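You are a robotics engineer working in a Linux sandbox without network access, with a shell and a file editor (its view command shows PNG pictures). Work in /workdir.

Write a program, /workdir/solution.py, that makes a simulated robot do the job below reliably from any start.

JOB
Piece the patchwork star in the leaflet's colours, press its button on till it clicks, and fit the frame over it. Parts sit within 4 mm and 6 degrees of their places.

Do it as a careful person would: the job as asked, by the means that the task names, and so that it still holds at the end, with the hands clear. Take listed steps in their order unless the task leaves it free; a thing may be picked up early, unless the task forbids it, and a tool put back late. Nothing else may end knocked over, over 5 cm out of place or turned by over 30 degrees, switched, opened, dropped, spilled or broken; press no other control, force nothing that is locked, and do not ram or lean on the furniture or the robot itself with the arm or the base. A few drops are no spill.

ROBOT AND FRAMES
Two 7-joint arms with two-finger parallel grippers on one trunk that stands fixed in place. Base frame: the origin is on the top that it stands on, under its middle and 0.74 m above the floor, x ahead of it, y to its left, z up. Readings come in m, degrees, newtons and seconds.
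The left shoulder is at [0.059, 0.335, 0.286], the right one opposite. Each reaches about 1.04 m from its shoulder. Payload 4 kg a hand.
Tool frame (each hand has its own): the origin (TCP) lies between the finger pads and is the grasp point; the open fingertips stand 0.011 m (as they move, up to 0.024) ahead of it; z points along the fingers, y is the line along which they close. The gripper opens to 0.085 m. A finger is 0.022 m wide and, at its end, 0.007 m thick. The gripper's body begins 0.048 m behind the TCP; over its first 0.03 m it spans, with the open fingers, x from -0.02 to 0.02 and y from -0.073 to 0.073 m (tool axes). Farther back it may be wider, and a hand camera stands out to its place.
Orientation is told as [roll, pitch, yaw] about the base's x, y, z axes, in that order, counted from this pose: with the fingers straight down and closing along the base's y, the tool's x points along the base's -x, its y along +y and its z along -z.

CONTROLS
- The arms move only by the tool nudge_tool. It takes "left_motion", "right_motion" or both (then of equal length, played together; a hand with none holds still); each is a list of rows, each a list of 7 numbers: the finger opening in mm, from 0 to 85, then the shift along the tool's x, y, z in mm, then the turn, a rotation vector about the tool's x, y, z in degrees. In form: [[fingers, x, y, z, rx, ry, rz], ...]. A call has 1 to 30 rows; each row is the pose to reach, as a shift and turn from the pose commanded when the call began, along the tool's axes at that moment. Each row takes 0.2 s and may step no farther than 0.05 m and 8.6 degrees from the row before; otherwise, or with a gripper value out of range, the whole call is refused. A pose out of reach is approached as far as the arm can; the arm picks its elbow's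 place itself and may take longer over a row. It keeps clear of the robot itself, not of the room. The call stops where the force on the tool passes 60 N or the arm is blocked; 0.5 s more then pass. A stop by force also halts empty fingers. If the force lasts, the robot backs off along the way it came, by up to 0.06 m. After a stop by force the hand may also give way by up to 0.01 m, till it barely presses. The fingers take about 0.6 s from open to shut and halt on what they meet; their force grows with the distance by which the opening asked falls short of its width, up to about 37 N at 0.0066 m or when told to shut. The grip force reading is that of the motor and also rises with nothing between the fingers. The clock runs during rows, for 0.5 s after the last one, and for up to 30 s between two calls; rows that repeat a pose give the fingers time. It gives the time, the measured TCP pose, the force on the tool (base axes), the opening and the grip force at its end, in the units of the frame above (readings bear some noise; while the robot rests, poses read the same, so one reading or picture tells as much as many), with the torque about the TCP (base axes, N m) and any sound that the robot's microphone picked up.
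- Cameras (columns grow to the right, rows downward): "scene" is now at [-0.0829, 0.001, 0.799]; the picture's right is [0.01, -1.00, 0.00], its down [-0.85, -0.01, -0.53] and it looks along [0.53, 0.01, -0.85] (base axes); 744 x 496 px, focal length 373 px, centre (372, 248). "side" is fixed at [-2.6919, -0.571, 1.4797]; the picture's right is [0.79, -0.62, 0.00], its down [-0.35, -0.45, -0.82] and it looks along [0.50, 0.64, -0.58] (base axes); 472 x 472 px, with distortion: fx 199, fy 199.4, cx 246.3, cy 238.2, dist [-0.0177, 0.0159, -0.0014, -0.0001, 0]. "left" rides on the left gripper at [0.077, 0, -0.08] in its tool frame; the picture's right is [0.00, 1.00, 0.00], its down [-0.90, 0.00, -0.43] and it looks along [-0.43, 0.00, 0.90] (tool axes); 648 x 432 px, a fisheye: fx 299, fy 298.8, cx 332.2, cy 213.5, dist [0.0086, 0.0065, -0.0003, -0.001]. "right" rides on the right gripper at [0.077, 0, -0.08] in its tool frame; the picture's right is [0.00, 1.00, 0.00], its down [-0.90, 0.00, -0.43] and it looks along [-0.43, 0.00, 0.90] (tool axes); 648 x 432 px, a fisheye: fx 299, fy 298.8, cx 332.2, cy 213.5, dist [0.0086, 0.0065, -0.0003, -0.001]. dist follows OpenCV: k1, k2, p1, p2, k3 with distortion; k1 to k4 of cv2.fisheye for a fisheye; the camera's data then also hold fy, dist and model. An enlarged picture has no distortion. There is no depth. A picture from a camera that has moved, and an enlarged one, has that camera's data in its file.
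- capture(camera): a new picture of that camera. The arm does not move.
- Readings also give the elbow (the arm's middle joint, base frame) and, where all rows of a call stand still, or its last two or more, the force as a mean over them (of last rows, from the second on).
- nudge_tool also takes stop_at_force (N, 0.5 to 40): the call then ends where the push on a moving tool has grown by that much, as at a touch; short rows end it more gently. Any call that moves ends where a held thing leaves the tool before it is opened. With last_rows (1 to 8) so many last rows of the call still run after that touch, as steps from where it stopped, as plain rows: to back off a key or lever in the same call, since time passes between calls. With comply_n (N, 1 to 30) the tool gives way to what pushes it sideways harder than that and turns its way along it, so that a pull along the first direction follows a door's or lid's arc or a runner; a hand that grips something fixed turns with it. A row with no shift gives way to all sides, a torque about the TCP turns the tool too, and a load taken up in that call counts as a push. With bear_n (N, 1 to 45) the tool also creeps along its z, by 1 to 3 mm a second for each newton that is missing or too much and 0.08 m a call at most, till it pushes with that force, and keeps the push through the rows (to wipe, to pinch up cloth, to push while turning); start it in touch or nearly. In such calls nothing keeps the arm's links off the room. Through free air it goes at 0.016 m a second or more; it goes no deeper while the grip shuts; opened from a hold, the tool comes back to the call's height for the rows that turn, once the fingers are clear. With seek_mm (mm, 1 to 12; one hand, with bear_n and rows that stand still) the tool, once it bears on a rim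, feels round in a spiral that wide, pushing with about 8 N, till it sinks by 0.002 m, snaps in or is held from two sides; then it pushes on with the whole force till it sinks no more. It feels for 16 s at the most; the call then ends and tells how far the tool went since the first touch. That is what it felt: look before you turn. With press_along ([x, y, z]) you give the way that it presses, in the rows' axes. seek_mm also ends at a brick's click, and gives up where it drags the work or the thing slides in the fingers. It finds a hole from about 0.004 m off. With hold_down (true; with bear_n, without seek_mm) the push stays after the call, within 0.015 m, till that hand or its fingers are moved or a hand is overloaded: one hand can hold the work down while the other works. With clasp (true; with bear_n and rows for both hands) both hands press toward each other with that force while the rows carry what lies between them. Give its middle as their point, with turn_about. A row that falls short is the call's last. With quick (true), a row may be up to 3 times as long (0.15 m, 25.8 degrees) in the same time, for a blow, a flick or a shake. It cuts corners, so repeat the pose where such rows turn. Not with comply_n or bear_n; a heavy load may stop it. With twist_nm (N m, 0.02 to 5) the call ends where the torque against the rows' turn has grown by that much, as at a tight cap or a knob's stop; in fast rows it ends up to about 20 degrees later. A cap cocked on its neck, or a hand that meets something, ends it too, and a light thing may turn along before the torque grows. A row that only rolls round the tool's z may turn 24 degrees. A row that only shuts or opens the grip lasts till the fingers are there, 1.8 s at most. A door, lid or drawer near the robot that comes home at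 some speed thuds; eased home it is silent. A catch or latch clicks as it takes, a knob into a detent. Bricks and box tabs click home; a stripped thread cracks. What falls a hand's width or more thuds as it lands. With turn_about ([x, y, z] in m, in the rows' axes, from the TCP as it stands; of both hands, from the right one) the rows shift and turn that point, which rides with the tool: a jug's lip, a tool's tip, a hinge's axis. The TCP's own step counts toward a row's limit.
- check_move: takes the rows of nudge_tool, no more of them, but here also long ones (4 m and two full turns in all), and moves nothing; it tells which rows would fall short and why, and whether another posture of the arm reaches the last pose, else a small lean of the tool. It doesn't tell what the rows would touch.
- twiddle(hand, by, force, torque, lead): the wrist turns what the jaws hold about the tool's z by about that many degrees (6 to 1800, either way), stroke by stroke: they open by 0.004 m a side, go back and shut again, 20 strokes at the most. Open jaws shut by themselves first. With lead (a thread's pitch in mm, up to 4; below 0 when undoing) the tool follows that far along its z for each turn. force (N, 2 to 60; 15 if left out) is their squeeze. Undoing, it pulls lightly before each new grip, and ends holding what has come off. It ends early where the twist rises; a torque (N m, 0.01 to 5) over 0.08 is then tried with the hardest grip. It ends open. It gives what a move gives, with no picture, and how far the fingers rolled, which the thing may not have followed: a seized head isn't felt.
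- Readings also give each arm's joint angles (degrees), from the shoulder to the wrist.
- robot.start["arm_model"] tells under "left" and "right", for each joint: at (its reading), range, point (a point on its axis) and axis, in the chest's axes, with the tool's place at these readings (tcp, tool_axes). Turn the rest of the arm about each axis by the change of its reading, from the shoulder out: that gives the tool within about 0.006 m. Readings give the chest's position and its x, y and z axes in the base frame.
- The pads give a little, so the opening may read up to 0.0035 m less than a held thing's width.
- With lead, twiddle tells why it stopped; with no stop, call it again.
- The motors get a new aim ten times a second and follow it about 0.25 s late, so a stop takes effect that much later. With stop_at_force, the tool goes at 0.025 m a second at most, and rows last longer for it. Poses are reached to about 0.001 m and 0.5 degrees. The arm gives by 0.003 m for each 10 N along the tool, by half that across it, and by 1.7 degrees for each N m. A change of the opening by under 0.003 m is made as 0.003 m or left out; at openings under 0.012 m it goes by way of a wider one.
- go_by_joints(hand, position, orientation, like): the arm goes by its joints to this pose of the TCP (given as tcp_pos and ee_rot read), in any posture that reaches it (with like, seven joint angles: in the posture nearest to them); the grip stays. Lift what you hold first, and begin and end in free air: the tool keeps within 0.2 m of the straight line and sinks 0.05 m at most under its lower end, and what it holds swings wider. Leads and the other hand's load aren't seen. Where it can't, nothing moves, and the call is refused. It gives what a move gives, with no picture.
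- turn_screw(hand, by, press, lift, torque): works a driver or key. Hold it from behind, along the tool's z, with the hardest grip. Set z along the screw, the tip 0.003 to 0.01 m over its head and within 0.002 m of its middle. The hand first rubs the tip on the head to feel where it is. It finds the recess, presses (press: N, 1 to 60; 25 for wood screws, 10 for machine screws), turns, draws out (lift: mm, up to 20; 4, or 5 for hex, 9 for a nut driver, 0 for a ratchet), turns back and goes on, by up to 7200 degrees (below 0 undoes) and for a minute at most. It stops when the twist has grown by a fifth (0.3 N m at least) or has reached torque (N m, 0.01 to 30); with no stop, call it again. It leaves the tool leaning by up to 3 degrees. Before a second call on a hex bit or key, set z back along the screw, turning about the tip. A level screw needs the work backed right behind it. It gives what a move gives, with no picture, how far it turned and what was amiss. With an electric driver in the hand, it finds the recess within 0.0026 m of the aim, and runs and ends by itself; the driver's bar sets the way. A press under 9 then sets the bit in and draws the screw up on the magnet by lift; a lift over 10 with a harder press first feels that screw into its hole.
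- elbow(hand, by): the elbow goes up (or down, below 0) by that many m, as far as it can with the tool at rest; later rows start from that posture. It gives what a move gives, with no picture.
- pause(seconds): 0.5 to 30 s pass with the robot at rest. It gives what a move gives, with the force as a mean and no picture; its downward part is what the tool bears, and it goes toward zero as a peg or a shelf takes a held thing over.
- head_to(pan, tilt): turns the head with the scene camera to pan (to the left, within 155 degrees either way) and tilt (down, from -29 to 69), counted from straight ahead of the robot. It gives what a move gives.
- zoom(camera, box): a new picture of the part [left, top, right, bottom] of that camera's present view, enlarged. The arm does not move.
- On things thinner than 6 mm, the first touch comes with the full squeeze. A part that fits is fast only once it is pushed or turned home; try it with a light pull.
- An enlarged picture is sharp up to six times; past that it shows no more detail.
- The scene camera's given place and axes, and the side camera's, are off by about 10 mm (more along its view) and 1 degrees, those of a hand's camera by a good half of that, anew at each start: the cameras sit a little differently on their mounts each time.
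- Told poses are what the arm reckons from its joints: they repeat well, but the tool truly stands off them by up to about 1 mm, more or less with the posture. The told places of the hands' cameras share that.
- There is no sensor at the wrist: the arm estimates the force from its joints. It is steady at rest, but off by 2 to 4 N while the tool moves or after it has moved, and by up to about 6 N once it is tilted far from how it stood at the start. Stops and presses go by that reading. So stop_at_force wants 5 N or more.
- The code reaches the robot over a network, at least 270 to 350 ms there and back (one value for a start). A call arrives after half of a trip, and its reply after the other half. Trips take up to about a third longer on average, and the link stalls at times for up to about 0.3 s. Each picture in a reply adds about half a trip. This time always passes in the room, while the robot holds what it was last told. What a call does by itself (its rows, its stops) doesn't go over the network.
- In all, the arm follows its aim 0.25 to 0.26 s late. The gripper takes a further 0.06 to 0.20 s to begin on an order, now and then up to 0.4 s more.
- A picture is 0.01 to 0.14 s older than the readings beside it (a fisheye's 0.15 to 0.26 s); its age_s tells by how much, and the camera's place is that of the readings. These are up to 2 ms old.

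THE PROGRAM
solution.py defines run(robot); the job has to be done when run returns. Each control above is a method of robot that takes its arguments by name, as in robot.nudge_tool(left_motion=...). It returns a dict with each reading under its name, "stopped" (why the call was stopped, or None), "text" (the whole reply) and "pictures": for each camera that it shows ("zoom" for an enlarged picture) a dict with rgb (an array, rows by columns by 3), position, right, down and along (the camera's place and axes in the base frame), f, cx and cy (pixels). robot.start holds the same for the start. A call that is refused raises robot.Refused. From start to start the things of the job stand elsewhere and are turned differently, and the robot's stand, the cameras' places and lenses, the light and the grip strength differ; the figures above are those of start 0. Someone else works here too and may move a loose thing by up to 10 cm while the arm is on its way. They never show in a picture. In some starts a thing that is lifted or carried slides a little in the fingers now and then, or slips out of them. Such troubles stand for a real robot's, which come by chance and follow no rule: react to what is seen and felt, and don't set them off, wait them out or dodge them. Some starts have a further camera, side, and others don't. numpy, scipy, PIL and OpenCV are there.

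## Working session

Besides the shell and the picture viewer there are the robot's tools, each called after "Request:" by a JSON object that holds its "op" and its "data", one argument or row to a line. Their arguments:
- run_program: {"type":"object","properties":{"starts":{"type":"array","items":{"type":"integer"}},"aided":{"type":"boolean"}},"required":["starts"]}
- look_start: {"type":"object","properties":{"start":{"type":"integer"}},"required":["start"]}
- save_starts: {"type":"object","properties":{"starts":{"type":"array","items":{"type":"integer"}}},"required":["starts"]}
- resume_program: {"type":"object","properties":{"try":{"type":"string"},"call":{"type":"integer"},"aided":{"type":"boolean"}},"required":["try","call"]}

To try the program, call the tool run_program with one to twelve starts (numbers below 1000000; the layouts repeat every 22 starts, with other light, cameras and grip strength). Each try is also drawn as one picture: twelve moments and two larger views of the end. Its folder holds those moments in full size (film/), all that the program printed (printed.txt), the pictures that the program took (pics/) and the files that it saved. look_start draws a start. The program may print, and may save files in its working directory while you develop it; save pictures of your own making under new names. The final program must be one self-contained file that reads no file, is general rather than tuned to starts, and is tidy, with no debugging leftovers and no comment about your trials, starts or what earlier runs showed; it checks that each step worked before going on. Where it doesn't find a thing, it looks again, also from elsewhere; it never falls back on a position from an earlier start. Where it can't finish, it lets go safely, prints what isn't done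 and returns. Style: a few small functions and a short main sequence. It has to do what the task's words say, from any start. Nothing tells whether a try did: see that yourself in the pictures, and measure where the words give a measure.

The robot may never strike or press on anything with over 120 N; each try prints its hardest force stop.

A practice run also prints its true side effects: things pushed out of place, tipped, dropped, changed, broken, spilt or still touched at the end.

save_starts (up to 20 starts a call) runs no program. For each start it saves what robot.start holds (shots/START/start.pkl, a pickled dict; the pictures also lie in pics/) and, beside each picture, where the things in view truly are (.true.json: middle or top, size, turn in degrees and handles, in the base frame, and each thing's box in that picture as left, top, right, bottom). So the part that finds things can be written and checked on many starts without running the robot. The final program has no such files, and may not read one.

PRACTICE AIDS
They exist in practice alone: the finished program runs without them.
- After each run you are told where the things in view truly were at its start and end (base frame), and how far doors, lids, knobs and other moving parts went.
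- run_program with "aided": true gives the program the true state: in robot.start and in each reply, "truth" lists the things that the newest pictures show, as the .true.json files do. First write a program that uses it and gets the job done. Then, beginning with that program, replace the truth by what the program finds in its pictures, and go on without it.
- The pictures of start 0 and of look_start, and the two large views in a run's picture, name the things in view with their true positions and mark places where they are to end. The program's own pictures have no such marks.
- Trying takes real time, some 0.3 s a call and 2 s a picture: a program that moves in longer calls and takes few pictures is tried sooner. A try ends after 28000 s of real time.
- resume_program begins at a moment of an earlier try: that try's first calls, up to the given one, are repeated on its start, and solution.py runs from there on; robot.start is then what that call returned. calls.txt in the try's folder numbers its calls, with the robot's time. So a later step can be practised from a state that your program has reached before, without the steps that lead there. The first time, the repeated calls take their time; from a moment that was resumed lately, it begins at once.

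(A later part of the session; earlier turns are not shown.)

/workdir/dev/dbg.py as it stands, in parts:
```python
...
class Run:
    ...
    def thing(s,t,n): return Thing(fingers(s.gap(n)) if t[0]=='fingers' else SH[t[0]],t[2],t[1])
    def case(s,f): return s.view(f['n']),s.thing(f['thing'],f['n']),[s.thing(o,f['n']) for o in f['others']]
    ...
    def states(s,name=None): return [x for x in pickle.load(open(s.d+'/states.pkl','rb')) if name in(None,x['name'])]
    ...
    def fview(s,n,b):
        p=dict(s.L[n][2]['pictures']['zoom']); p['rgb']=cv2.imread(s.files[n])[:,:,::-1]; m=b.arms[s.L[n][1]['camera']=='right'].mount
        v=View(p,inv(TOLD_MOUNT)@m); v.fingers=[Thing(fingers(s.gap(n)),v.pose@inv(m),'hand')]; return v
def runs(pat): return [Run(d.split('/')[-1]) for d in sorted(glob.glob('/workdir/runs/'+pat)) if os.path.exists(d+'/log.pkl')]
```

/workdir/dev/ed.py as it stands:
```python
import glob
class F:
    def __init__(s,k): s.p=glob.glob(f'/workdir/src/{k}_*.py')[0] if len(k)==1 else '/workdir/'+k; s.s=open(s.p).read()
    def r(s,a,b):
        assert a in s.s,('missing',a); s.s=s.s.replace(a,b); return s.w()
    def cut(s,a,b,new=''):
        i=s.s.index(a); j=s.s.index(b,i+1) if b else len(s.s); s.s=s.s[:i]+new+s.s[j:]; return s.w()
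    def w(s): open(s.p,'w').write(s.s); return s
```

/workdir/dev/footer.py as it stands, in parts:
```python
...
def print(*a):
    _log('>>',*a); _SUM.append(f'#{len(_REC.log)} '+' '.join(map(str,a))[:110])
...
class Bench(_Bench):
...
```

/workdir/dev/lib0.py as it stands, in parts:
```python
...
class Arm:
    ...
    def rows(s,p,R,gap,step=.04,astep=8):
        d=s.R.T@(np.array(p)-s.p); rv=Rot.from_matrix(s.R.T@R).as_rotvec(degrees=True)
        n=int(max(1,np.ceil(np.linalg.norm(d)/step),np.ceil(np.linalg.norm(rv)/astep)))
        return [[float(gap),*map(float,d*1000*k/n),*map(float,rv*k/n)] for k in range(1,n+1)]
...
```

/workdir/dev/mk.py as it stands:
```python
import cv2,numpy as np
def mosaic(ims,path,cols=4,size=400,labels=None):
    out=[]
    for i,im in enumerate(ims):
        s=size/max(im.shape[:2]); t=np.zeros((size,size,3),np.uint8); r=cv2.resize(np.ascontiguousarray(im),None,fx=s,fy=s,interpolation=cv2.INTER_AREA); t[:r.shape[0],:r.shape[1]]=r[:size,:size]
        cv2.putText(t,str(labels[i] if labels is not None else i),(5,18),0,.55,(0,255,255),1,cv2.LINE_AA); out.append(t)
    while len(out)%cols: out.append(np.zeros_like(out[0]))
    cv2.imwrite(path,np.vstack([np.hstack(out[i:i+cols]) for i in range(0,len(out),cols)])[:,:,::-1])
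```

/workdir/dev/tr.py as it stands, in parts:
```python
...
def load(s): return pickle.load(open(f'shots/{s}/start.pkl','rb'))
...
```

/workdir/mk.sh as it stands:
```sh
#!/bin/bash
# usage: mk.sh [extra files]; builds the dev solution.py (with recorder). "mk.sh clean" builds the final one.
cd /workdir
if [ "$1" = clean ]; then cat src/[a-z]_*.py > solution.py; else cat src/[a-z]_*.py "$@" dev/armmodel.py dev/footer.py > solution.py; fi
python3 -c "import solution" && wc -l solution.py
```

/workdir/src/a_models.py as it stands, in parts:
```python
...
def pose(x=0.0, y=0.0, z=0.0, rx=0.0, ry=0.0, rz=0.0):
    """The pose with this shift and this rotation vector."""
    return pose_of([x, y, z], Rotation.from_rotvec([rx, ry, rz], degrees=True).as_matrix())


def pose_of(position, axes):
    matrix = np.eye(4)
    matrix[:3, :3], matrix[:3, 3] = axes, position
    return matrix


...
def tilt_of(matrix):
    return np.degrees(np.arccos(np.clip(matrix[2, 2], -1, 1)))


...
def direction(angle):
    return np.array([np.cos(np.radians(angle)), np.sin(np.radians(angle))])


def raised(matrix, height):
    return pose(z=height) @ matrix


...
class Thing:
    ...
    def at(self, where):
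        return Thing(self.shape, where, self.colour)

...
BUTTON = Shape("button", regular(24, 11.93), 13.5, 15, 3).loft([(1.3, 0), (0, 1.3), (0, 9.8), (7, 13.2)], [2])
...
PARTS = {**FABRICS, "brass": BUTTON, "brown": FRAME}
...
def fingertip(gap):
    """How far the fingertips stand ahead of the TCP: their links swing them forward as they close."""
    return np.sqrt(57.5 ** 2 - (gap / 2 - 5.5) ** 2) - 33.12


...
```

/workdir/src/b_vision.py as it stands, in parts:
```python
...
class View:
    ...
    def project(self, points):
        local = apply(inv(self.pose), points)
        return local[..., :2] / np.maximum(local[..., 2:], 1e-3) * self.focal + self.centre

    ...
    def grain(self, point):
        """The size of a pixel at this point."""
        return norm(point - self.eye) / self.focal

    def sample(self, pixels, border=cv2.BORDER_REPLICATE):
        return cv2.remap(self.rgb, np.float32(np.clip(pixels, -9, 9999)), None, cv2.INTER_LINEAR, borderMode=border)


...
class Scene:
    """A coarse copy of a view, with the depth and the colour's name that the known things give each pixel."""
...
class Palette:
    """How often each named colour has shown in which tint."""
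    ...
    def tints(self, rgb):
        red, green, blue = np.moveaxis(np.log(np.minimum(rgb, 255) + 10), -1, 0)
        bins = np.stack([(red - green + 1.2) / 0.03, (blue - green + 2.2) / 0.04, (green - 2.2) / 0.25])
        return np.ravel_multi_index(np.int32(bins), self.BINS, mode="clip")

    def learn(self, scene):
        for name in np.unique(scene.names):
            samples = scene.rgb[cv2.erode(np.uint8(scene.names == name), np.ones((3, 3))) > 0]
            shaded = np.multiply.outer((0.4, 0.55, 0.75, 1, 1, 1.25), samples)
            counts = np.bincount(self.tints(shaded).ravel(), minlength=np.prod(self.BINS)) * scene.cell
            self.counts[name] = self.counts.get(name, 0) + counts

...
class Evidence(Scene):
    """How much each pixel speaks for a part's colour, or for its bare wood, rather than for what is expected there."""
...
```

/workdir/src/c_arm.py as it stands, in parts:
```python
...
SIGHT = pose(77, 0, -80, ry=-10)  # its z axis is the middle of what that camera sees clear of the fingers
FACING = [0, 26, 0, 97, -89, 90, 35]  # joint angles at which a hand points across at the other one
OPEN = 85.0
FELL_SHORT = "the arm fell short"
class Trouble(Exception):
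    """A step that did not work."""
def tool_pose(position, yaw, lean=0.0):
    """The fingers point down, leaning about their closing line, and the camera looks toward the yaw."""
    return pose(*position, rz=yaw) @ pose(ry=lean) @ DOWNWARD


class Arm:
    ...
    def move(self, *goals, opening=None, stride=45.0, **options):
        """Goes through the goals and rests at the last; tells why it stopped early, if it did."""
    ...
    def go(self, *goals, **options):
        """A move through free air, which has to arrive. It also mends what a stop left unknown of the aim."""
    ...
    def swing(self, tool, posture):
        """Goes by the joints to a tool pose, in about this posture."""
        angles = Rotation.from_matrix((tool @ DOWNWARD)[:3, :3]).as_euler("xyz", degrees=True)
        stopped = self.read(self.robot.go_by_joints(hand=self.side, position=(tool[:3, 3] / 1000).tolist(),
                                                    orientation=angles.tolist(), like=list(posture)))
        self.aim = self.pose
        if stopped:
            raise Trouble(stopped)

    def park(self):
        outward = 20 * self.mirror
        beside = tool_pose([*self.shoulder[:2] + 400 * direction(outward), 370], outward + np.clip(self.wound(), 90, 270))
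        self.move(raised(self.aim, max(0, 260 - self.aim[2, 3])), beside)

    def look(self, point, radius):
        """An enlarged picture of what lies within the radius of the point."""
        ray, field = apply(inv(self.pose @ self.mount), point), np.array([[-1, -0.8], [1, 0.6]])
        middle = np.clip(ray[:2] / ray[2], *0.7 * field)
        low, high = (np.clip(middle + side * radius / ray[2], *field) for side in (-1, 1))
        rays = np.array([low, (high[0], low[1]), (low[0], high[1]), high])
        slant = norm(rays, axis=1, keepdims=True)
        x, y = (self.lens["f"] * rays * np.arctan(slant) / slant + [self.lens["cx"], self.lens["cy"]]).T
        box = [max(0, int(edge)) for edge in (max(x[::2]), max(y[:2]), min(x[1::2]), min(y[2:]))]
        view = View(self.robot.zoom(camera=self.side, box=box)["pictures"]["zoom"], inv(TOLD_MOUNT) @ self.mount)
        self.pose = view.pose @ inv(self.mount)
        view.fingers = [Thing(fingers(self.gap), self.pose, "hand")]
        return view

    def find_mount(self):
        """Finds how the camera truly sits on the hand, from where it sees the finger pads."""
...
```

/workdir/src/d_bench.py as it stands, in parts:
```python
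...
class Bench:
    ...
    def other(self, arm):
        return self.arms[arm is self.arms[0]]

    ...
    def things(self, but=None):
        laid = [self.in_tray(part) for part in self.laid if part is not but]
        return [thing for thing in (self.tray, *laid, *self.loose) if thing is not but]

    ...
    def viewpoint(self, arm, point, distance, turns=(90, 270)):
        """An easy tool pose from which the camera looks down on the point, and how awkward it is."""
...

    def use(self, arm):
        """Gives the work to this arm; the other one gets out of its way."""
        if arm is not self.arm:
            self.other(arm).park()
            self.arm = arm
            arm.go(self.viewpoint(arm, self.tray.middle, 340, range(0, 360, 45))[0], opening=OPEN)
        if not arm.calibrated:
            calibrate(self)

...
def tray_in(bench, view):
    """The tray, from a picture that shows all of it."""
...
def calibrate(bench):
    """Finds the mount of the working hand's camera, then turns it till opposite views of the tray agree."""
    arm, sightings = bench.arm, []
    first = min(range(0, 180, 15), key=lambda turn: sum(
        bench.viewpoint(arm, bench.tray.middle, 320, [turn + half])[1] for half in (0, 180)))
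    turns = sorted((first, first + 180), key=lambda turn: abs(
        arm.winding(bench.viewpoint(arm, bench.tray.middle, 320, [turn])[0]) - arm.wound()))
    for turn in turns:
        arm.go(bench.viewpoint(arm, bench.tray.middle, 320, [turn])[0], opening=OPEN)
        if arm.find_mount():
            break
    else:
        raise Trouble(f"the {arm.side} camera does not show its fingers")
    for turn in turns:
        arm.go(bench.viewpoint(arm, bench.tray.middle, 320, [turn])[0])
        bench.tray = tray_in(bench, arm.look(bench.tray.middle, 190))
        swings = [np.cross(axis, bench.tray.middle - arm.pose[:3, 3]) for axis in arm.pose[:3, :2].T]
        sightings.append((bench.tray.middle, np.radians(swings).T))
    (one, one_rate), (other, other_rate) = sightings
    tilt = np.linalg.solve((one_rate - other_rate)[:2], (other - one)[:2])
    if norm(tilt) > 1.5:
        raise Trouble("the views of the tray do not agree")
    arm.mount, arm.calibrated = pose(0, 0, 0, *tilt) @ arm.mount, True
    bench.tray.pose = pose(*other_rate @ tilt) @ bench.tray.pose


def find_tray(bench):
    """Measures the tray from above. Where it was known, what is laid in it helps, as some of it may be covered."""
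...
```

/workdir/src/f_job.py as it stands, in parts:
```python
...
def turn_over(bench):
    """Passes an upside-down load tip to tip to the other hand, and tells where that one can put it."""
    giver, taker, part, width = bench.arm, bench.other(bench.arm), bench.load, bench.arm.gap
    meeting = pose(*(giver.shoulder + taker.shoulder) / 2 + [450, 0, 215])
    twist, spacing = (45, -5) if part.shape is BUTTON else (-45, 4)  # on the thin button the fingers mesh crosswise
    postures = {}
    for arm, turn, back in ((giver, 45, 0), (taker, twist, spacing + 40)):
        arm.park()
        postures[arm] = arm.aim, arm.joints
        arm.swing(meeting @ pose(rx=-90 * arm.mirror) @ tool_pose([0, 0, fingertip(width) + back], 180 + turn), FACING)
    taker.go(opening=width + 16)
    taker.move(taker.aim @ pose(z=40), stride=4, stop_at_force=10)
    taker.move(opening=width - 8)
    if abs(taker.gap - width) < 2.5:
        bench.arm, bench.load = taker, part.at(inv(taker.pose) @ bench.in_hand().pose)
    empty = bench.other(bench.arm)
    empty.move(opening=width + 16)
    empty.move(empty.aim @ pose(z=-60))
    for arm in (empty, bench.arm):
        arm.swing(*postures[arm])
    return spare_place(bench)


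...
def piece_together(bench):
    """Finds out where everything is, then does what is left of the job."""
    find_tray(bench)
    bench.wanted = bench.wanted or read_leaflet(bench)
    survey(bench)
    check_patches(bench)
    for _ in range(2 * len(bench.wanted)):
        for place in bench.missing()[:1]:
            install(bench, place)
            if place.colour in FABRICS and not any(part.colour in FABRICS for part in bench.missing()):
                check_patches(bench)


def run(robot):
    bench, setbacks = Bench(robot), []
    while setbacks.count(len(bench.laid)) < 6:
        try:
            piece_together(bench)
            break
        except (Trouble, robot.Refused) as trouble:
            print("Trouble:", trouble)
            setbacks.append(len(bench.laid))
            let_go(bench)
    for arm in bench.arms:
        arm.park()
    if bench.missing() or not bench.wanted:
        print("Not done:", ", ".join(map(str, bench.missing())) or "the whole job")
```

```bash
cd /workdir
./show 027/63 0 17 q | cut -c1-260; ./show 027/52 0 16 q | cut -c1-170 | grep -v "^#[0-9]* t"
```

```text
#1 t1.4 headr n1 g0 [367.4 -277.3 324.5] [-0.1 -0.1 -0.1] F [-0.1 0.1 0.5] gap 85.3 q [117 -32 71 104 30 87 130]
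#3 t7.4 l n17 g85 [437.2 472.4 369.9] [0.0 0.2 110.3] F [-0.6 -1.6 -1.1] gap 85.3 q [-17 12 4 81 -1 86 91] OFF [-0.3 0.5 -0.1][-0.2 -0.1 0.3]
#4 t11.0 r n14 g85 [575.6 -82.0 267.5] [0.1 10.1 -89.8] F [0.5 0.7 1.1] gap 85.3 q [173 -43 126 67 25 78 50] OFF [-0.4 0.9 -0.3][0.1 -0.1 0.2]
#5 t13.1 r n5 g85 [607.4 -75.0 247.8] [-0.1 10.1 -60.1] F [0.3 1.8 1.5] gap 85.3 q [175 -59 104 51 48 95 73] OFF [0.4 -0.4 -0.0][0.0 0.1 -0.1]
#6 fit find_mount hand fingers s=0.85 [608.8 -76.4 237.0] yaw 120.1 tilt 170.6 d [-13.7 -0.3 1.3 0.1 -0.6 -0.2]
#7 t16.6 r n2 g85 [607.4 -75.0 247.9] [-0.1 10.1 -60.1] F [0.4 1.8 1.2] gap 85.3 q [175 -59 104 51 48 95 73] OFF [0.4 -0.4 0.1][0.0 0.1 -0.1]
#8 fit tray_in wooden tray s=0.81 [525.5 -49.8 20.7] yaw 90.0 tilt 0.0 d [2.2 1.5 0.7 0.0 0.0 -0.0]
#9 t22.4 r n14 g85 [471.3 -80.7 248.0] [0.2 10.0 -150.0] F [2.1 1.7 0.7] gap 85.3 q [168 -30 118 96 33 62 -28] OFF [-0.6 0.0 -0.5][-0.2 -0.1 0.0]
#10 fit tray_in wooden tray s=0.83 [526.6 -49.9 21.1] yaw 90.0 tilt 0.0 d [0.9 -2.0 0.4 0.0 0.0 -0.0]
mount right [3.0 0.4 -10.9] [0.45 0.02 0.25] tray [526.0 -50.3 20.9]
#11 t26.1 r n7 g85 [484.8 -47.6 245.7] [-0.1 -1.6 -161.3] F [0.3 0.5 0.8] gap 85.3 q [175 -55 94 77 53 94 -53] right hand out of reach, approached as far as the arm can: row 3 (row 3: joint 1 at its end (1 is at OFF [0.0 0.0 0.0][-0.0 -0.0 -0.0]
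#12 t27.2 r n5 g85 [484.8 -47.6 246.2] [-0.1 -1.5 -161.3] F [0.3 0.6 0.8] gap 85.3 q [175 -55 94 77 53 94 -53] right hand out of reach, approached as far as the arm can: row 1 (row 1: joint 1 at its end (1 is at OFF [0.0 0.0 0.0][0.0 0.0 0.0]
>> Trouble: the arm fell short
#12 == let_go
#13 t28.5 headr n1 g0 [484.8 -47.6 246.1] [-0.1 -1.5 -161.3] F [0.2 0.7 0.7] gap 85.3 q [175 -55 94 77 53 94 -53]
#15 t31.2 r n16 g85 [487.8 -48.5 246.0] [-0.1 -1.5 -162.8] F [0.2 1.6 0.0] gap 85.3 q [175 -55 93 77 54 94 -55] right hand out of reach, approached as far as the arm can: row 1 (row 1: joint 1 at its end (1 is at OFF [0.0 0.0 0.0][0.0 0.0 -0.0]
#16 t32.2 r n16 g85 [489.7 -48.4 245.8] [-0.1 -1.5 -163.8] F [-1.1 1.1 1.2] gap 85.3 q [175 -55 94 76 54 94 -55] right hand out of reach, approached as far as the arm can: row 1 (row 1: joint 1 at its end (1 is at OFF [0.0 0.0 0.0][-0.0 -0.0 -0.0]
>> Trouble: the arm fell short
#16 == let_go
#17 t33.6 headr n1 g0 [489.7 -48.5 245.8] [-0.1 -1.5 -163.8] F [-1.1 1.3 1.2] gap 85.3 q [175 -55 94 76 54 94 -55]
#6 fit find_mount hand fingers s=0.86 [581.1 70.4 246.9] yaw -149.7 tilt 170.1 d [-10.3 -0.0 -8.0 -0.3 -0.4 -0.1]
#8 fit tray_in wooden tray s=0.85 [525.4 50.6 20.9] yaw 90.1 tilt 0.0 d [-2.4 1.6 0.9 0.0 0.0 0.1]
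#10 fit tray_in wooden tray s=0.85 [525.3 50.5 21.0] yaw 90.1 tilt 0.0 d [-2.1 1.2 0.0 0.0 0.0 0.1]
>> Trouble: the views of the tray do not agree
#10 == let_go
#14 fit find_mount hand fingers s=0.86 [560.6 70.8 247.6] yaw -150.1 tilt 169.9 d [10.0 0.0 9.0 -0.0 0.0 0.0]
#16 fit tray_in wooden tray s=0.85 [525.7 50.4 20.8] yaw 90.1 tilt 0.0 d [3.4 -1.7 0.8 0.0 0.0 0.1]
```

```bash
cd /workdir
./py - <<'EOF'
from dbg import *
from armmodel import _ARM_MODEL as M
print(M['left']['range'], np.round(M['left']['axis'],1).tolist()[:3], np.round(M['right']['axis'],1).tolist()[:3])
S={}
for f in glob.glob('/workdir/shots/*/start.pkl'): S[int(f.split('/')[-2])]=pickle.load(open(f,'rb'))
for r in runs('02[67]_*'): S[int(r.name.split('start')[1])]=r.start
Q=np.array([S[k][s+'_joint angles'] for k in S for s in('left','right')])
print(len(S)); print(np.percentile(Q,[0,5,50,95,100],axis=0).round())
for k in sorted(S):
    for s in('left','right'):
        q=S[k][s+'_joint angles']
        if q[1]<0 or abs(q[0])>75 or abs(q[2])>75 or abs(q[4])>60 or q[5]<0: print(k,s,np.int32(q),np.int32(1000*np.array(S[k][s+'_tcp_pos'])))
EOF
./show 027/51 533 539 q | cut -c1-150; ./show 027/52 58 64 q | cut -c1-150
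```

```text
[[-175.0, 175.0], [-126.0, 126.0], [-175.0, 175.0], [2.0, 145.0], [-175.0, 175.0], [-117.0, 117.0], [-175.0, 175.0]] [[0.0, 0.0, -1.0], [-0.2, 1.0, 0.0], [0.2, 0.0, 1.0]] [[0.0, 0.0, 1.0], [-0.5, 0.9, 0.0], [-0.4, -0.2, -0.9]]
49
[[ -52.  -48.  -94.   50.  -34.   67. -164.]
 [ -44.   12.  -81.   83.  -33.   69. -155.]
 [ -10.   25.  -42.   91.   14.   77.  142.]
 [  44.   43.   72.   98.   43.   88.  159.]
 [ 131.   51.   87.  104.   51.   96.  168.]]
2 right [-40  34 -81  86  33  88 139] [ 465 -280  321]
9 right [-44  41 -82  85  41  87 142] [ 498 -335  286]
14 right [-44  45 -81  90  45  83 139] [ 499 -335  244]
19 right [-46  34 -85  87  34  89 140] [ 452 -301  327]
20 right [-44  51 -89  90  51  88 134] [ 499 -335  244]
23 right [-43  42 -77  90  41  80 142] [ 498 -335  244]
27 left [-40  24 -80  97  24  78 135] [399 227 302]
28 right [131 -47  87  89  48  92 137] [ 499 -336  280]
34 right [-43  43 -80  90  43  82 140] [ 499 -335  249]
41 right [-52  43 -93  99  43  85 132] [ 433 -328  266]
45 left [-40  21 -80  90  21  85 139] [400 224 350]
49 right [-43  43 -78  90  42  81 141] [ 499 -335  244]
63 right [117 -32  71 104  30  87 130] [ 367 -277  324]
#533 t1113.2 r n2 g51 [511.7 -66.5 501.0] [-90.1 -44.8 -180.0] F [-3.1 -1.0 -1.9] gap 50.6 q [-11 26 -8 95 -84 91 -13] OFF [-0.1 0.0 0.1][-0.1 -0.0 -0
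#534 t1116.2 r n11 g51 [511.7 -26.5 500.7] [-90.1 -44.8 -179.9] F [-4.9 -3.0 -3.1] gap 50.6 q [-7 26 -10 95 -86 86 -13] OFF [-0.1 0.0 -0.3][-0.0 -0.0 
#535 t1117.8 r n2 g27 [511.7 -26.5 500.8] [-90.2 -44.8 -180.0] F [-4.5 -2.9 -2.1] gap 34.6 q [-7 26 -10 95 -87 86 -13] OFF [-0.1 0.0 -0.2][0.0 0.0 -0.
#536 t1119.5 l n2 g51 [511.7 23.4 500.7] [90.0 -45.0 -179.9] F [-2.8 3.0 -0.2] gap 50.6 q [-8 26 -11 95 -86 85 -13] OFF [-0.1 0.2 -0.2][0.1 0.0 -0.1]
#537 t1120.9 l n3 g51 [511.6 83.6 500.9] [90.0 -45.0 -179.8] F [-2.2 1.9 -0.8] gap 50.6 q [-14 26 -9 94 -83 92 -14] OFF [-0.0 0.4 0.1][0.1 0.0 0.0]
#538 t1126.1 go_bl n1 g0 [436.0 472.1 369.8] [0.0 0.2 -167.9] F [-2.1 0.0 0.2] gap 50.6 q [-22 12 -1 81 0 86 8]
>> Trouble: it found no way there; nothing moved
#538 == let_go
#539 t1130.8 r n16 g27 [373.3 -88.1 139.0] [-0.2 -3.6 112.7] F [0.6 0.3 -0.5] gap 34.6 q [39 23 6 111 -9 44 -94] OFF [-1.8 -0.9 0.9][-0.4 0.0 0.0]
#58 fit check_patches wooden tray s=0.85 [525.8 50.4 21.2] yaw 90.1 tilt 0.0 d [0.2 -0.3 0.0 0.0 0.0 -0.0]
#58 == install cream square
#58 == bring cream square
#59 t146.7 l n13 g65 [504.6 7.7 95.1] [-0.1 21.0 92.0] F [-0.8 0.9 -1.8] gap 65.3 q [2 46 -37 95 14 34 48] OFF [0.9 0.1 0.4][0.1 -0.1 0.2]
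#60 t148.4 l n2 g65 [503.8 7.3 70.4] [-0.1 21.0 92.0] F [0.1 1.2 -0.5] gap 65.3 q [3 48 -36 96 15 31 48] OFF [0.1 -0.3 0.2][0.1 -0.1 0.2]
#61 t150.6 l n7 g65 [503.8 7.3 50.1] [-0.1 21.0 92.0] F [-1.1 1.5 -1.2] gap 65.3 q [4 50 -35 96 16 28 47] OFF [0.1 -0.3 -0.1][0.1 -0.1 0.2]
#62 t152.7 l n2 g41 [503.9 7.5 50.4] [-0.2 21.0 91.5] F [0.1 1.9 -1.2] gap 49.6 q [4 50 -35 96 16 29 48] OFF [0.2 -0.0 0.2][0.1 -0.2 -0.3]
#62 == turn_over
#63 t157.1 l n17 g41 [437.2 472.3 369.4] [-0.1 0.1 148.3] F [-0.3 0.3 -1.6] gap 49.6 q [-40 13 -26 80 6 86 46] OFF [1.1 0.2 -0.6][0.0 -0.1 -0.1]
>> Trouble: it found no way there; nothing moved
#63 == let_go
#64 t164.1 l n26 g41 [537.2 373.0 143.7] [0.1 48.0 -44.9] F [1.0 -1.6 0.9] gap 49.6 q [19 62 22 55 11 101 -137] OFF [0.3 -0.7 -0.2][0.0 -0.0 0.0]
```

```bash
cd /workdir && cat > dev/fk.py <<'EOF'
from dbg import *
from armmodel import _ARM_MODEL as M
def fk(side,q):
    m=M[side]; T=np.eye(4)
    for a,p,ax,qq in zip(m['at'],m['point'],m['axis'],q):
        p=1000*np.array(p); T=T@pose(*p)@pose(0,0,0,*np.array(ax)*(qq-a))@pose(*-p)
    return pose(z=285.8)@T@pose_of(1000*np.array(m['tcp']),np.array(m['tool_axes']).T)
def dev(side,a,b):
    P=np.array([fk(side,q)[:3,3] for q in np.linspace(a,b,30)]); u=(P[-1]-P[0])/(norm(P[-1]-P[0])+1e-9); d=P-P[0]
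    return int(norm(d-np.outer(d@u,u),axis=1).max()), int(min(P[0,2],P[-1,2])-P[:,2].min())
EOF
./py - <<'EOF'
from fk import *
F=[-8,26,-11,95,-86,85,-13]; L=[-7,38,-10,104,-87,85,6]
print('refused',dev('left',[-40,13,-26,80,6,86,46],F),dev('left',[-19,12,1,81,0,87,32],L),dev('left',[2,12,31,81,-6,87,2],L))
print('ok',dev('left',[-14,26,-9,94,-83,92,-14],[-22,12,-1,81,0,86,8]),dev('left',[-54,17,-46,80,12,87,20],L))
for r in runs('02[0-7]_*'):
    for n in range(2,len(r.L)):
        if r.L[n][0]=='go_by_joints':
            s=r.L[n][1]['hand']; k=max(k for k in range(1,n) if 'time' in r.L[k][2] and s+'_joint angles' in r.L[k][2]); print(r.name[1:3],s[0],dev(s,r.L[k][2][s+'_joint angles'],r.L[n][2][s+'_joint angles']),round(r.L[n][2]['time']-r.L[k][2]['time'],1),end=' | ')
EOF
grep -h -B2 -A1 -i "refus" runs/027_start52/calls.txt runs/021_start5/calls.txt | head -20
```

```text
refused (70, 19) (59, 54) (70, 69)
ok (77, 18) (58, 41)
20 l (55, 49) 5.6 | 20 r (71, 41) 6.0 | 20 l (62, 51) 5.2 | 20 r (64, 39) 8.7 | 20 l (58, 40) 6.6 | 20 r (93, 90) 7.7 | 20 l (67, 43) 5.7 | 20 r (91, 87) 8.1 | 21 l (36, 23) 5.5 | 21 l (36, 23) 5.5 | 21 l (116, 44) 5.2 | 21 l (118, 44) 5.3 | 21 l (121, 43) 5.5 | 21 l (120, 43) 5.4 | 21 l (119, 64) 7.2 | 21 l (6, 0) 6.4 | 21 l (6, 0) 6.1 | 21 l (54, 48) 7.0 | 21 l (0, 0) 3.6 | 21 l (0, 0) 3.2 | 21 l (2, 0) 1.8 | 21 l (2, 0) 1.7 | 22 l (85, 23) 5.0 | 22 r (98, 32) 4.5 | 22 l (86, 24) 4.9 | 22 r (97, 31) 5.3 | 27 l (92, 27) 4.9 | 27 r (84, 18) 6.1 | 27 l (90, 27) 4.7 | 27 r (78, 18) 6.2 | 27 l (71, 16) 7.0 | 27 r (97, 31) 4.5 | 27 l (76, 17) 5.6 | 27 r (96, 31) 5.4 | 27 l (74, 19) 5.7 | 27 r (78, 20) 6.3 | 27 l (78, 19) 5.2 | 27 l (74, 19) 5.6 | 27 r (97, 31) 4.6 | 27 l (78, 19) 5.2 | 27 r (97, 31) 5.4 | 
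```

```bash
cd /workdir && cat > dev/x7.py <<'EOF'


def run(robot):
    bench = Bench(robot); out = []; rnd = np.random.default_rng(1)
    def attempt(arm, tool, like):
        for k in range(6):
            try:
                arm.swing(raised(tool, 5 * max(0, k - 2)), like); off = int(np.abs(np.subtract(arm.joints, like)).max())
                return out.append(f'{k}/{off}')
            except (Trouble, robot.Refused) as e:
                pass
        out.append('X')
    for i in range(9):
        for arm in bench.arms[::-1]:
            w = rnd.uniform(90, 270); outward = 20 * arm.mirror; turn = rnd.choice([-45, 45])
            park = tool_pose([*arm.shoulder[:2] + 400 * direction(outward), 370], outward + w), [-20, 12, 0, 81, 0, 87, arm.mirror * (180 - w)]
            if i: attempt(arm, pose(511, 0, 501, rx=-90 * arm.mirror) @ tool_pose([0, 0, 23], 180 + turn), [*FACING[:6], 35 - arm.mirror * turn])
            attempt(arm, *park)
    _b.print(*out)
EOF
./mk.sh dev/x7.py
```

```text
1468 solution.py
```

Request:
{"op": "resume_program", "data": {
  "try": "027_start63",
  "call": 2
}}

```text
start 63: the program ran to its end; ended at 206 s after 37 calls; force stops 0; side effects: none; picture: runs/028_start63/film.png
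truly, at the start (base frame, m): cream square patch middle [0.425, -0.445, 0.019], turned 90.0 degrees; cream square patch middle [0.425, -0.365, 0.019], turned 90.0 degrees; cream square patch middle [0.425, -0.285, 0.019], turned 90.0 degrees; cream square patch middle [0.425, -0.205, 0.019], turned 90.0 degrees; pink triangle patch middle [0.682, 0.129, 0.019], turned 90.0 degrees; pink triangle patch middle [0.682, 0.197, 0.019], turned 90.0 degrees; pink triangle patch middle [0.682, 0.265, 0.019], turned 90.0 degrees; pink triangle patch middle [0.682, 0.333, 0.019], turned 90.0 degrees; red diamond patch middle [0.658, -0.363, 0.019], turned 180.0 degrees; blue diamond patch middle [0.53, -0.435, 0.019], turned 180.0 degrees; orange diamond patch middle [0.53, -0.219, 0.019], turned 180.0 degrees; green diamond patch middle [0.658, -0.291, 0.019], turned 180.0 degrees; red diamond patch middle [0.53, -0.291, 0.019], turned 180.0 degrees; blue diamond patch middle [0.658, -0.219, 0.019], turned 180.0 degrees; orange diamond patch middle [0.658, -0.435, 0.019], turned 180.0 degrees; green diamond patch middle [0.53, -0.363, 0.019], turned 180.0 degrees
truly, at the end (base frame, m): cream square patch middle [0.425, -0.445, 0.019], turned 90.0 degrees; cream square patch middle [0.425, -0.365, 0.019], turned 90.0 degrees; cream square patch middle [0.425, -0.285, 0.019], turned 90.0 degrees; cream square patch middle [0.425, -0.205, 0.019], turned 90.0 degrees; pink triangle patch middle [0.682, 0.129, 0.019], turned 90.0 degrees; pink triangle patch middle [0.682, 0.197, 0.019], turned 90.0 degrees; pink triangle patch middle [0.682, 0.265, 0.019], turned 90.0 degrees; pink triangle patch middle [0.682, 0.333, 0.019], turned 90.0 degrees; red diamond patch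 middle [0.658, -0.363, 0.019], turned 180.0 degrees; blue diamond patch middle [0.53, -0.435, 0.019], turned 180.0 degrees; orange diamond patch middle [0.53, -0.219, 0.019], turned 180.0 degrees; green diamond patch middle [0.658, -0.291, 0.019], turned 180.0 degrees; red diamond patch middle [0.53, -0.291, 0.019], turned 180.0 degrees; blue diamond patch middle [0.658, -0.219, 0.019], turned 180.0 degrees; orange diamond patch middle [0.658, -0.435, 0.019], turned 180.0 degrees; green diamond patch middle [0.53, -0.363, 0.019], turned 180.0 degrees
0/1 0/2 0/3 0/2 0/3 0/2 0/4 0/3 0/3 0/2 0/3 0/3 0/4 0/4 0/4 0/1 0/4 0/3 0/3 0/3 0/3 0/0 0/3 0/0 0/3 0/2 0/3 0/0 0/3 0/4 0/3 0/2 0/4 0/3
 {} | real 124 cpu 1
```

```bash
cd /workdir; sed -i 's/for arm in bench.arms\[::-1\]:/for arm in bench.arms[:1]:/; s/for i in range(9):/bench.arms[0].move(raised(bench.arms[0].aim, 230), opening=41)\n    for i in range(16):/' dev/x7.py; ./mk.sh dev/x7.py
```

```text
1469 solution.py
```

Request:
{"op": "resume_program", "data": {
  "try": "027_start52",
  "call": 62
}}

```text
start 52: the program ran to its end; ended at 316 s after 60 calls; force stops 0; side effects: star square is still touched; picture: runs/029_start52/film.png
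truly, at the start (base frame, m): cream square patch middle [0.425, -0.345, 0.019], turned 90.0 degrees; cream square patch middle [0.425, -0.265, 0.019], turned 90.0 degrees; cream square patch middle [0.425, -0.185, 0.019], turned 90.0 degrees; cream square patch middle [0.425, -0.105, 0.019], turned 90.0 degrees; pink triangle patch middle [0.682, 0.229, 0.019], turned 90.0 degrees; pink triangle patch middle [0.682, 0.297, 0.019], turned 90.0 degrees; pink triangle patch middle [0.682, 0.365, 0.019], turned 90.0 degrees; pink triangle patch middle [0.682, 0.433, 0.019], turned 90.0 degrees; red diamond patch middle [0.658, -0.263, 0.019], turned 180.0 degrees; blue diamond patch middle [0.53, -0.335, 0.019], turned 180.0 degrees; orange diamond patch middle [0.53, -0.119, 0.019], turned 180.0 degrees; green diamond patch middle [0.658, -0.191, 0.019], turned 180.0 degrees; red diamond patch middle [0.53, -0.191, 0.019], turned 180.0 degrees; blue diamond patch middle [0.658, -0.119, 0.019], turned 180.0 degrees; orange diamond patch middle [0.658, -0.335, 0.019], turned 180.0 degrees; green diamond patch middle [0.53, -0.263, 0.019], turned 180.0 degrees
truly, at the end (base frame, m): cream square patch middle [0.425, -0.345, 0.019], turned 90.0 degrees; cream square patch middle [0.425, -0.265, 0.019], turned 90.0 degrees; cream square patch middle [0.425, -0.185, 0.019], turned 90.0 degrees; cream square patch middle [0.508, 0.002, 0.499], turned 151.0 degrees; pink triangle patch middle [0.682, 0.229, 0.019], turned 90.0 degrees; pink triangle patch middle [0.682, 0.297, 0.019], turned 90.0 degrees; pink triangle patch middle [0.682, 0.365, 0.019], turned 90.0 degrees; pink triangle patch middle [0.682, 0.433, 0.019], turned 90.0 degrees; red diamond patch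 middle [0.658, -0.263, 0.019], turned 180.0 degrees; blue diamond patch middle [0.53, -0.335, 0.019], turned 180.0 degrees; orange diamond patch middle [0.53, -0.119, 0.019], turned 180.0 degrees; green diamond patch middle [0.658, -0.191, 0.019], turned 180.0 degrees; red diamond patch middle [0.53, -0.191, 0.019], turned 180.0 degrees; blue diamond patch middle [0.658, -0.119, 0.019], turned 180.0 degrees; orange diamond patch middle [0.658, -0.335, 0.019], turned 180.0 degrees; green diamond patch middle [0.53, -0.263, 0.019], turned 180.0 degrees
0/0 0/4 X 0/3 X 0/3 0/1 0/3 0/2 0/3 0/1 0/3 X 0/3 0/3 0/3 0/2 0/5 0/3 0/4 0/1 0/3 0/1 0/4 X 0/4 0/1 0/3 0/1 0/3 X
 {} | real 181 cpu 1
```

```bash
cd /workdir; ./py - <<'EOF'
from fk import *
res='0/0 0/4 X 0/3 X 0/3 0/1 0/3 0/2 0/3 0/1 0/3 X 0/3 0/3 0/3 0/2 0/5 0/3 0/4 0/1 0/3 0/1 0/4 X 0/4 0/1 0/3 0/1 0/3 X'.split()
rnd=np.random.default_rng(1); goals=[]
for i in range(16):
    w=rnd.uniform(90,270); turn=rnd.choice([-45,45])
    if i: goals.append([*FACING[:6],35-turn])
    goals.append([-20,12,0,81,0,87,180-w])
cur=goals[0]; rows=[]
for g,r in zip(goals[1:],res[1:]):
    if g[4]!=cur[4]:
        T=[fk('left',q) for q in np.linspace(cur,g,30)]; t=[tilt_of(x@inv(T[0])) for x in T]
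        f,p=(g,cur) if g[4] else (cur,g)
        rows.append((int(f[6]),int(p[6]),'out' if g[4] else 'back',r[0],int(max(t)),dev('left',cur,g)))
    if r!='X': cur=g
for r in sorted(rows): print(*r)
EOF
```

```text
-10 -8 out 0 89 (71, 21)
-10 -6 back 0 89 (71, 21)
-10 -2 out 0 89 (71, 21)
-10 8 back 0 89 (71, 21)
-10 17 out 0 89 (71, 21)
-10 30 out 0 89 (71, 21)
-10 35 back 0 89 (71, 21)
-10 35 out 0 89 (71, 21)
-10 53 back X 89 (71, 21)
-10 64 back X 89 (71, 21)
-10 85 back X 90 (71, 21)
80 -86 back X 98 (71, 21)
80 -80 back X 97 (71, 21)
80 -58 back 0 93 (71, 21)
80 -58 out 0 89 (71, 21)
80 -45 back 0 90 (71, 21)
80 -45 out 0 89 (71, 21)
80 -8 back 0 89 (71, 21)
80 -6 out 0 89 (71, 21)
80 8 out 0 89 (71, 21)
80 13 back 0 89 (71, 21)
80 13 out 0 89 (71, 21)
80 17 back 0 89 (71, 21)
80 30 back 0 89 (71, 21)
80 39 back 0 89 (71, 21)
80 39 out 0 89 (71, 21)
```

```bash
cd /workdir/dev && python3 - <<'EOF'
from ed import F
F('c').r('FACING = [0, 26, 0, 97, -89, 90, 35]  # joint angles at which a hand points across at the other one\n','').cut('    def park(self):','    def look(','''    def park(self, winding=180):
        """Takes the hand out of the way, and the arm into its usual posture with the elbow up."""
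        outward = 20 * self.mirror
        beside = tool_pose([*self.shoulder[:2] + 400 * direction(outward), 370], outward + winding)
        if tilt_of(self.aim) > 100:
            self.move(raised(self.aim, max(0, 260 - self.aim[2, 3])), beside)
        with suppress(Trouble, self.robot.Refused):
            self.swing(beside, [-20, 12, 0, 81, 0, 87, self.mirror * (180 - winding)])

    def face(self, twist, distance):
        """Points the hand across at the other one, from this far off the middle between the arms."""
        self.park(180 + twist)
        middle = pose(self.shoulder[0] + 450, 0, self.shoulder[2] + 215, rx=-90 * self.mirror)
        self.swing(middle @ tool_pose([0, 0, distance], 180 + twist), [0, 26, 0, 97, -89, 90, 35 - self.mirror * twist])

''').r('like=list(posture)','like=list(map(float, posture))')
F('f').cut('    meeting = pose(','    taker.go(opening','''    twist, spacing = (45, -5) if part.shape is BUTTON else (-45, 4)  # on the thin button the fingers mesh crosswise
    giver.face(45, fingertip(width))
    taker.face(twist, fingertip(width) + spacing + 40)
''').cut('    for arm in (empty, bench.arm):','    return spare_place','''    giver.park(180 + 45)
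    taker.park(180 + twist)
''').r('''    find_tray(bench)
    bench.wanted''','''    bench.park()
    find_tray(bench)
    bench.wanted''').r('''    for arm in bench.arms:
        arm.park()
    if bench.missing''','''    bench.park()
    if bench.missing''')
F('d').r('''        for arm in bench.arms:
            arm.park()
        bench.arm = None
''','').r('''    def use(self, arm):''','''    def park(self):
        for arm in self.arms:
            arm.park()

    def use(self, arm):''').r('''            self.other(arm).park()
            self.arm = arm
''','''            if self.arm:
                self.arm.park()
            self.arm = arm
''').cut('    first = min(range(0, 180, 15)','        swings = [','''    pairs = [[bench.viewpoint(arm, bench.tray.middle, 320, [turn + half]) for half in (0, 180)] for turn in range(0, 180, 15)]
    tools = [tool for tool, _ in min(pairs, key=lambda pair: pair[0][1] + pair[1][1])]
    for tool in tools:
        arm.go(tool, opening=OPEN)
        if arm.find_mount():
            break
    else:
        raise Trouble(f"the {arm.side} camera does not show its fingers")
    for tool in tools:
        arm.go(tool)
        bench.tray = tray_in(bench, arm.look(bench.tray.middle, 190))
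''')
EOF
cd ..; grep -n "arm.swing\|FACING" src/*.py; ./show 027/48 112 156 | grep -v "^#[0-9]* t\|check_p" | cut -c1-110;  ./show 027/52 225 271 | grep "examine.*s=\|hunt" | cut -c1-110; ./show 027/50 160 208 | grep  "examine.*s=\|hunt" | cut -c1-110
```

```text
#114 fit measure pink triangle s=0.71 [523.7 136.1 21.3] yaw 44.7 tilt 0.0 d [1.3 -2.1 0.0 0.0 0.0 -0.3]
#114 == install pink triangle
#114 == bring pink triangle
#116 fit measure pink triangle s=0.70 [762.5 152.0 9.3] yaw 45.1 tilt 0.0 d [0.6 0.4 0.0 0.0 0.0 0.1]
>> Trouble: DROP pink triangle
#121 == let_go
#125 fit find_tray  whole s=0.65 [476.5 88.0 21.3] yaw 45.1 tilt 0.0 d [-0.2 0.1 0.0 0.0 0.0 -0.0]
#125 == survey
#131 fit survey mat mat s=0.79 [501.4 63.6 9.3] yaw 45.0 tilt 0.0 d [-0.3 0.2 0.0 0.0 0.0 0.0]
#131 == hunt pink
#135 == examine pink triangle
#142 fit examine pink triangle s=0.78 [857.8 249.1 8.2] yaw 45.0 tilt 4.6 d [0.5 0.6 0.1 -10.7 -9.1 -4.4]
   -> None
#142 == examine pink triangle
#149 fit examine pink triangle s=0.72 [858.7 249.3 9.4] yaw 44.9 tilt 1.4 d [-2.6 2.1 -1.8 5.4 4.1 -1.3]
   -> None
#149 == examine pink triangle
#156 fit examine pink triangle s=0.38 [316.1 -84.7 36.1] yaw -11.0 tilt 77.9 d [-1.0 -1.7 -1.4 -0.4 -6.7 -3.2]
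   -> None
>> Trouble: one pink triangle is not to be seen
#156 == let_go
#244 == hunt pink
#255 fit examine pink triangle s=0.76 [682.7 366.4 8.1] yaw 90.0 tilt 0.6 d [-0.4 -2.3 -2.5 -6.5 -1.4 2.3]
#262 fit examine pink triangle s=0.54 [686.5 436.9 20.2] yaw 90.0 tilt 163.2 d [0.2 4.7 -3.9 -0.3 -8.8 0.2]
#271 fit examine pink triangle s=0.66 [648.1 -251.9 6.2] yaw 10.5 tilt 88.7 d [2.3 3.7 0.8 -3.3 2.4 14.1]
#183 == hunt pink
#194 fit examine pink triangle s=0.79 [860.2 249.2 9.4] yaw 45.2 tilt 3.4 d [-1.4 -2.5 -0.9 -4.5 0.7 -1.4]
#201 fit examine pink triangle s=0.43 [511.2 148.0 35.9] yaw -138.2 tilt 110.4 d [1.4 -3.9 0.3 2.7 -0.2 0.6]
#208 fit examine pink triangle s=0.75 [817.3 202.3 5.2] yaw 179.1 tilt 12.5 d [1.2 0.1 -3.0 -4.2 7.9 1.7]
```

```bash
cd /workdir && cat > dev/t15.py <<'EOF'
from dbg import *
def hunt_case(name,n0):
    r=Run(name); sts=r.states(); i=[k for k,s in enumerate(sts) if s['name']=='hunt' and s['n']>=n0][0]; st=sts[i]
    s0=[s for s in sts[:i] if s['name']=='survey'][-1]; b=r.bench(st)
    ns=[n for n in r.files if s0['n']<n<=sts[i+1]['n'] and 'zoom' in r.L[n][2]['pictures']]
    return r,b,st['args'][0],[r.fview(n,b) for n in ns]
def crop(v,p,rad=70):
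    c=v.project(np.array(p,float)); h=int(rad/v.grain(np.array(p,float)))
    return cv2.getRectSubPix(np.uint8(v.rgb),(2*h,2*h),(float(c[0]),float(c[1])))
if __name__=='__main__':
    ims=[]
    for name,n,p in [('027_start48',131,(498,103,31)),('027_start52',244,(500,62,31)),('027_start50',183,(493,147,46)),('027_start49',230,(460,71,33))]:
        r,b,c,vs=hunt_case(name,n); vs=sorted(vs,key=lambda v:norm(v.eye-p))
        ims+=[crop(v,p) for v in vs[:2]]
    mosaic(ims[::2]+ims[1::2],'/workdir/tmp/m.png',4,300,['48','52','50','49']*2)
EOF
./py t15.py
```

```text
(no output)
```

View /workdir/tmp/m.png

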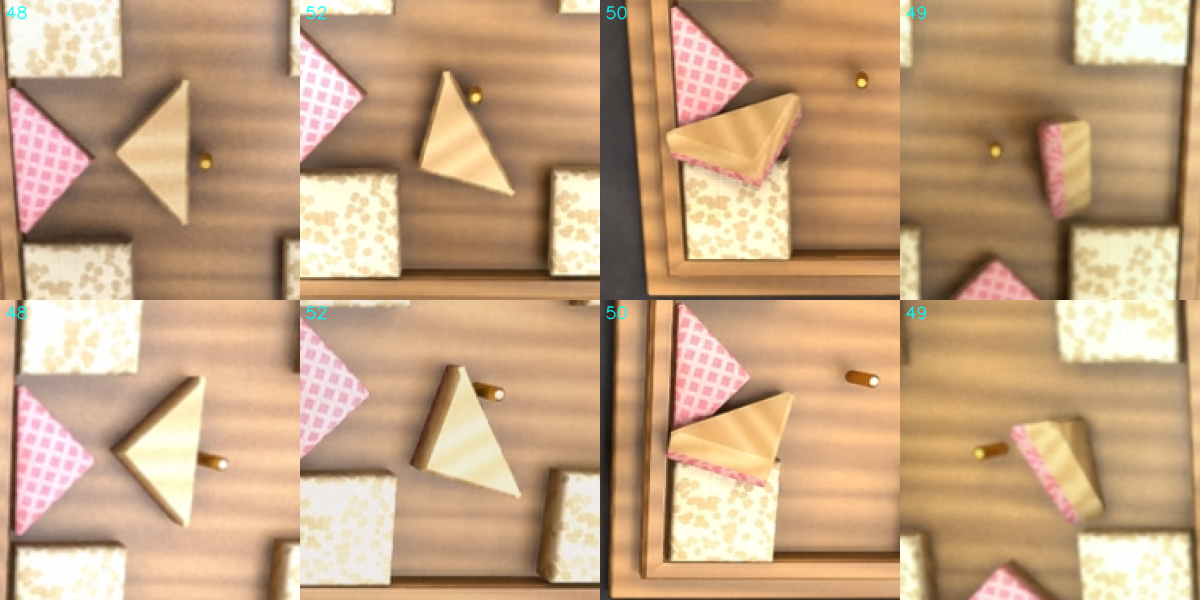

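```bash
cd /workdir; cd dev; python3 - <<'EOF'
from ed import F
F('b').r('thing.shape.hem, "wooden", thing.colour','thing.shape.hem, "bare", thing.colour').r('for name in (part.colour, "wooden")])','for name in (part.colour, "bare")])')
EOF
cat > t16.py <<'EOF'
from t15 import *
def relearn(r,b,upto):
    pal=Palette(); sts=r.states(); s0=[s for s in sts if s['name']=='survey'][0]; s1=[s for s in sts if s['name']=='install'][0]; b1=r.bench(s1)
    for n in [n for n in r.files if s0['n']<n<s1['n'] and 'zoom' in r.L[n][2]['pictures']][-3:]:
        pal.learn(Scene(r.fview(n,b1),[b1.mat,*b1.things()],b1.tray.middle))
    best={}
    for f in r.fits:
        if f['who']=='measure' and f['n']<upto and f['s']>best.get(f['n'],{'s':0.6})['s']: best[f['n']]=f
    for f in list(best.values())[:10]:
        v,t,o=r.case(f); v.fingers=o[:1]; t=t.at(f['T']); pal.learn(Scene(v,[b.mat,t,*o[1:]],t.middle))
    return pal
CASES=[('027_start48',131,(498,103,31)),('027_start52',244,(500,62,31)),('027_start50',183,(493,147,46)),('027_start49',230,(460,71,33))]
if __name__=='__main__':
    ims=[]
    for name,n,p in CASES:
        r,b,c,vs=hunt_case(name,n); vs=sorted(vs,key=lambda v:norm(v.eye-p)); pal=relearn(r,b,n)
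        part=Thing(PARTS[c],b.tray.pose,c)
        for v in vs[:2]:
            e=Evidence(v,[b.mat,*b.things()],part,pal); ims.append(np.uint8(np.dstack([np.clip(e.maps[0],0,1),np.clip(e.maps[1],0,1),e.rgb.mean(2)/400])*255))
        for nm in('wooden','bare'):
            C=pal.counts[nm].reshape(pal.BINS); q=lambda a:np.searchsorted(np.cumsum(a)/a.sum(),[.05,.25,.5,.75,.95])
            print(name,nm,q(C.sum((1,2))),q(C.sum((0,2))),q(C.sum((0,1))))
        print('  part',[list(map(int,np.unravel_index(pal.tints(v.sample(v.project(np.array([[p]])+[0,0,10.]))[0,0]),pal.BINS))) for v in vs[:3]])
    mosaic(ims[::2]+ims[1::2],'/workdir/tmp/m.png',4,300,['48','52','50','49']*2)
EOF
cd ..; ./py t16.py
```

```text
027_start48 wooden [45 46 47 49 51] [43 46 48 49 50] [ 6  8  9 11 12]
027_start48 bare [45 46 48 51 53] [39 42 45 47 50] [4 5 6 7 8]
  part [[45, 48, 12], [40, 50, 13], [44, 48, 12]]
027_start52 wooden [45 46 47 48 50] [43 45 47 48 49] [ 6  8 10 11 12]
027_start52 bare [44 45 47 49 52] [39 43 45 47 49] [5 6 7 8 9]
  part [[46, 46, 12], [42, 49, 13], [40, 49, 13]]
027_start50 wooden [47 48 49 50 52] [40 43 44 46 48] [ 6  8 10 11 12]
027_start50 bare [46 47 50 51 52] [39 41 43 45 48] [5 6 7 8 9]
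  part [[48, 43, 11], [44, 46, 12], [48, 43, 12]]
027_start49 wooden [44 46 47 48 50] [41 43 45 46 48] [ 7  8 10 11 12]
027_start49 bare [44 45 46 48 50] [39 42 44 46 49] [4 6 7 8 9]
  part [[52, 53, 11], [44, 46, 12], [57, 51, 10]]
```

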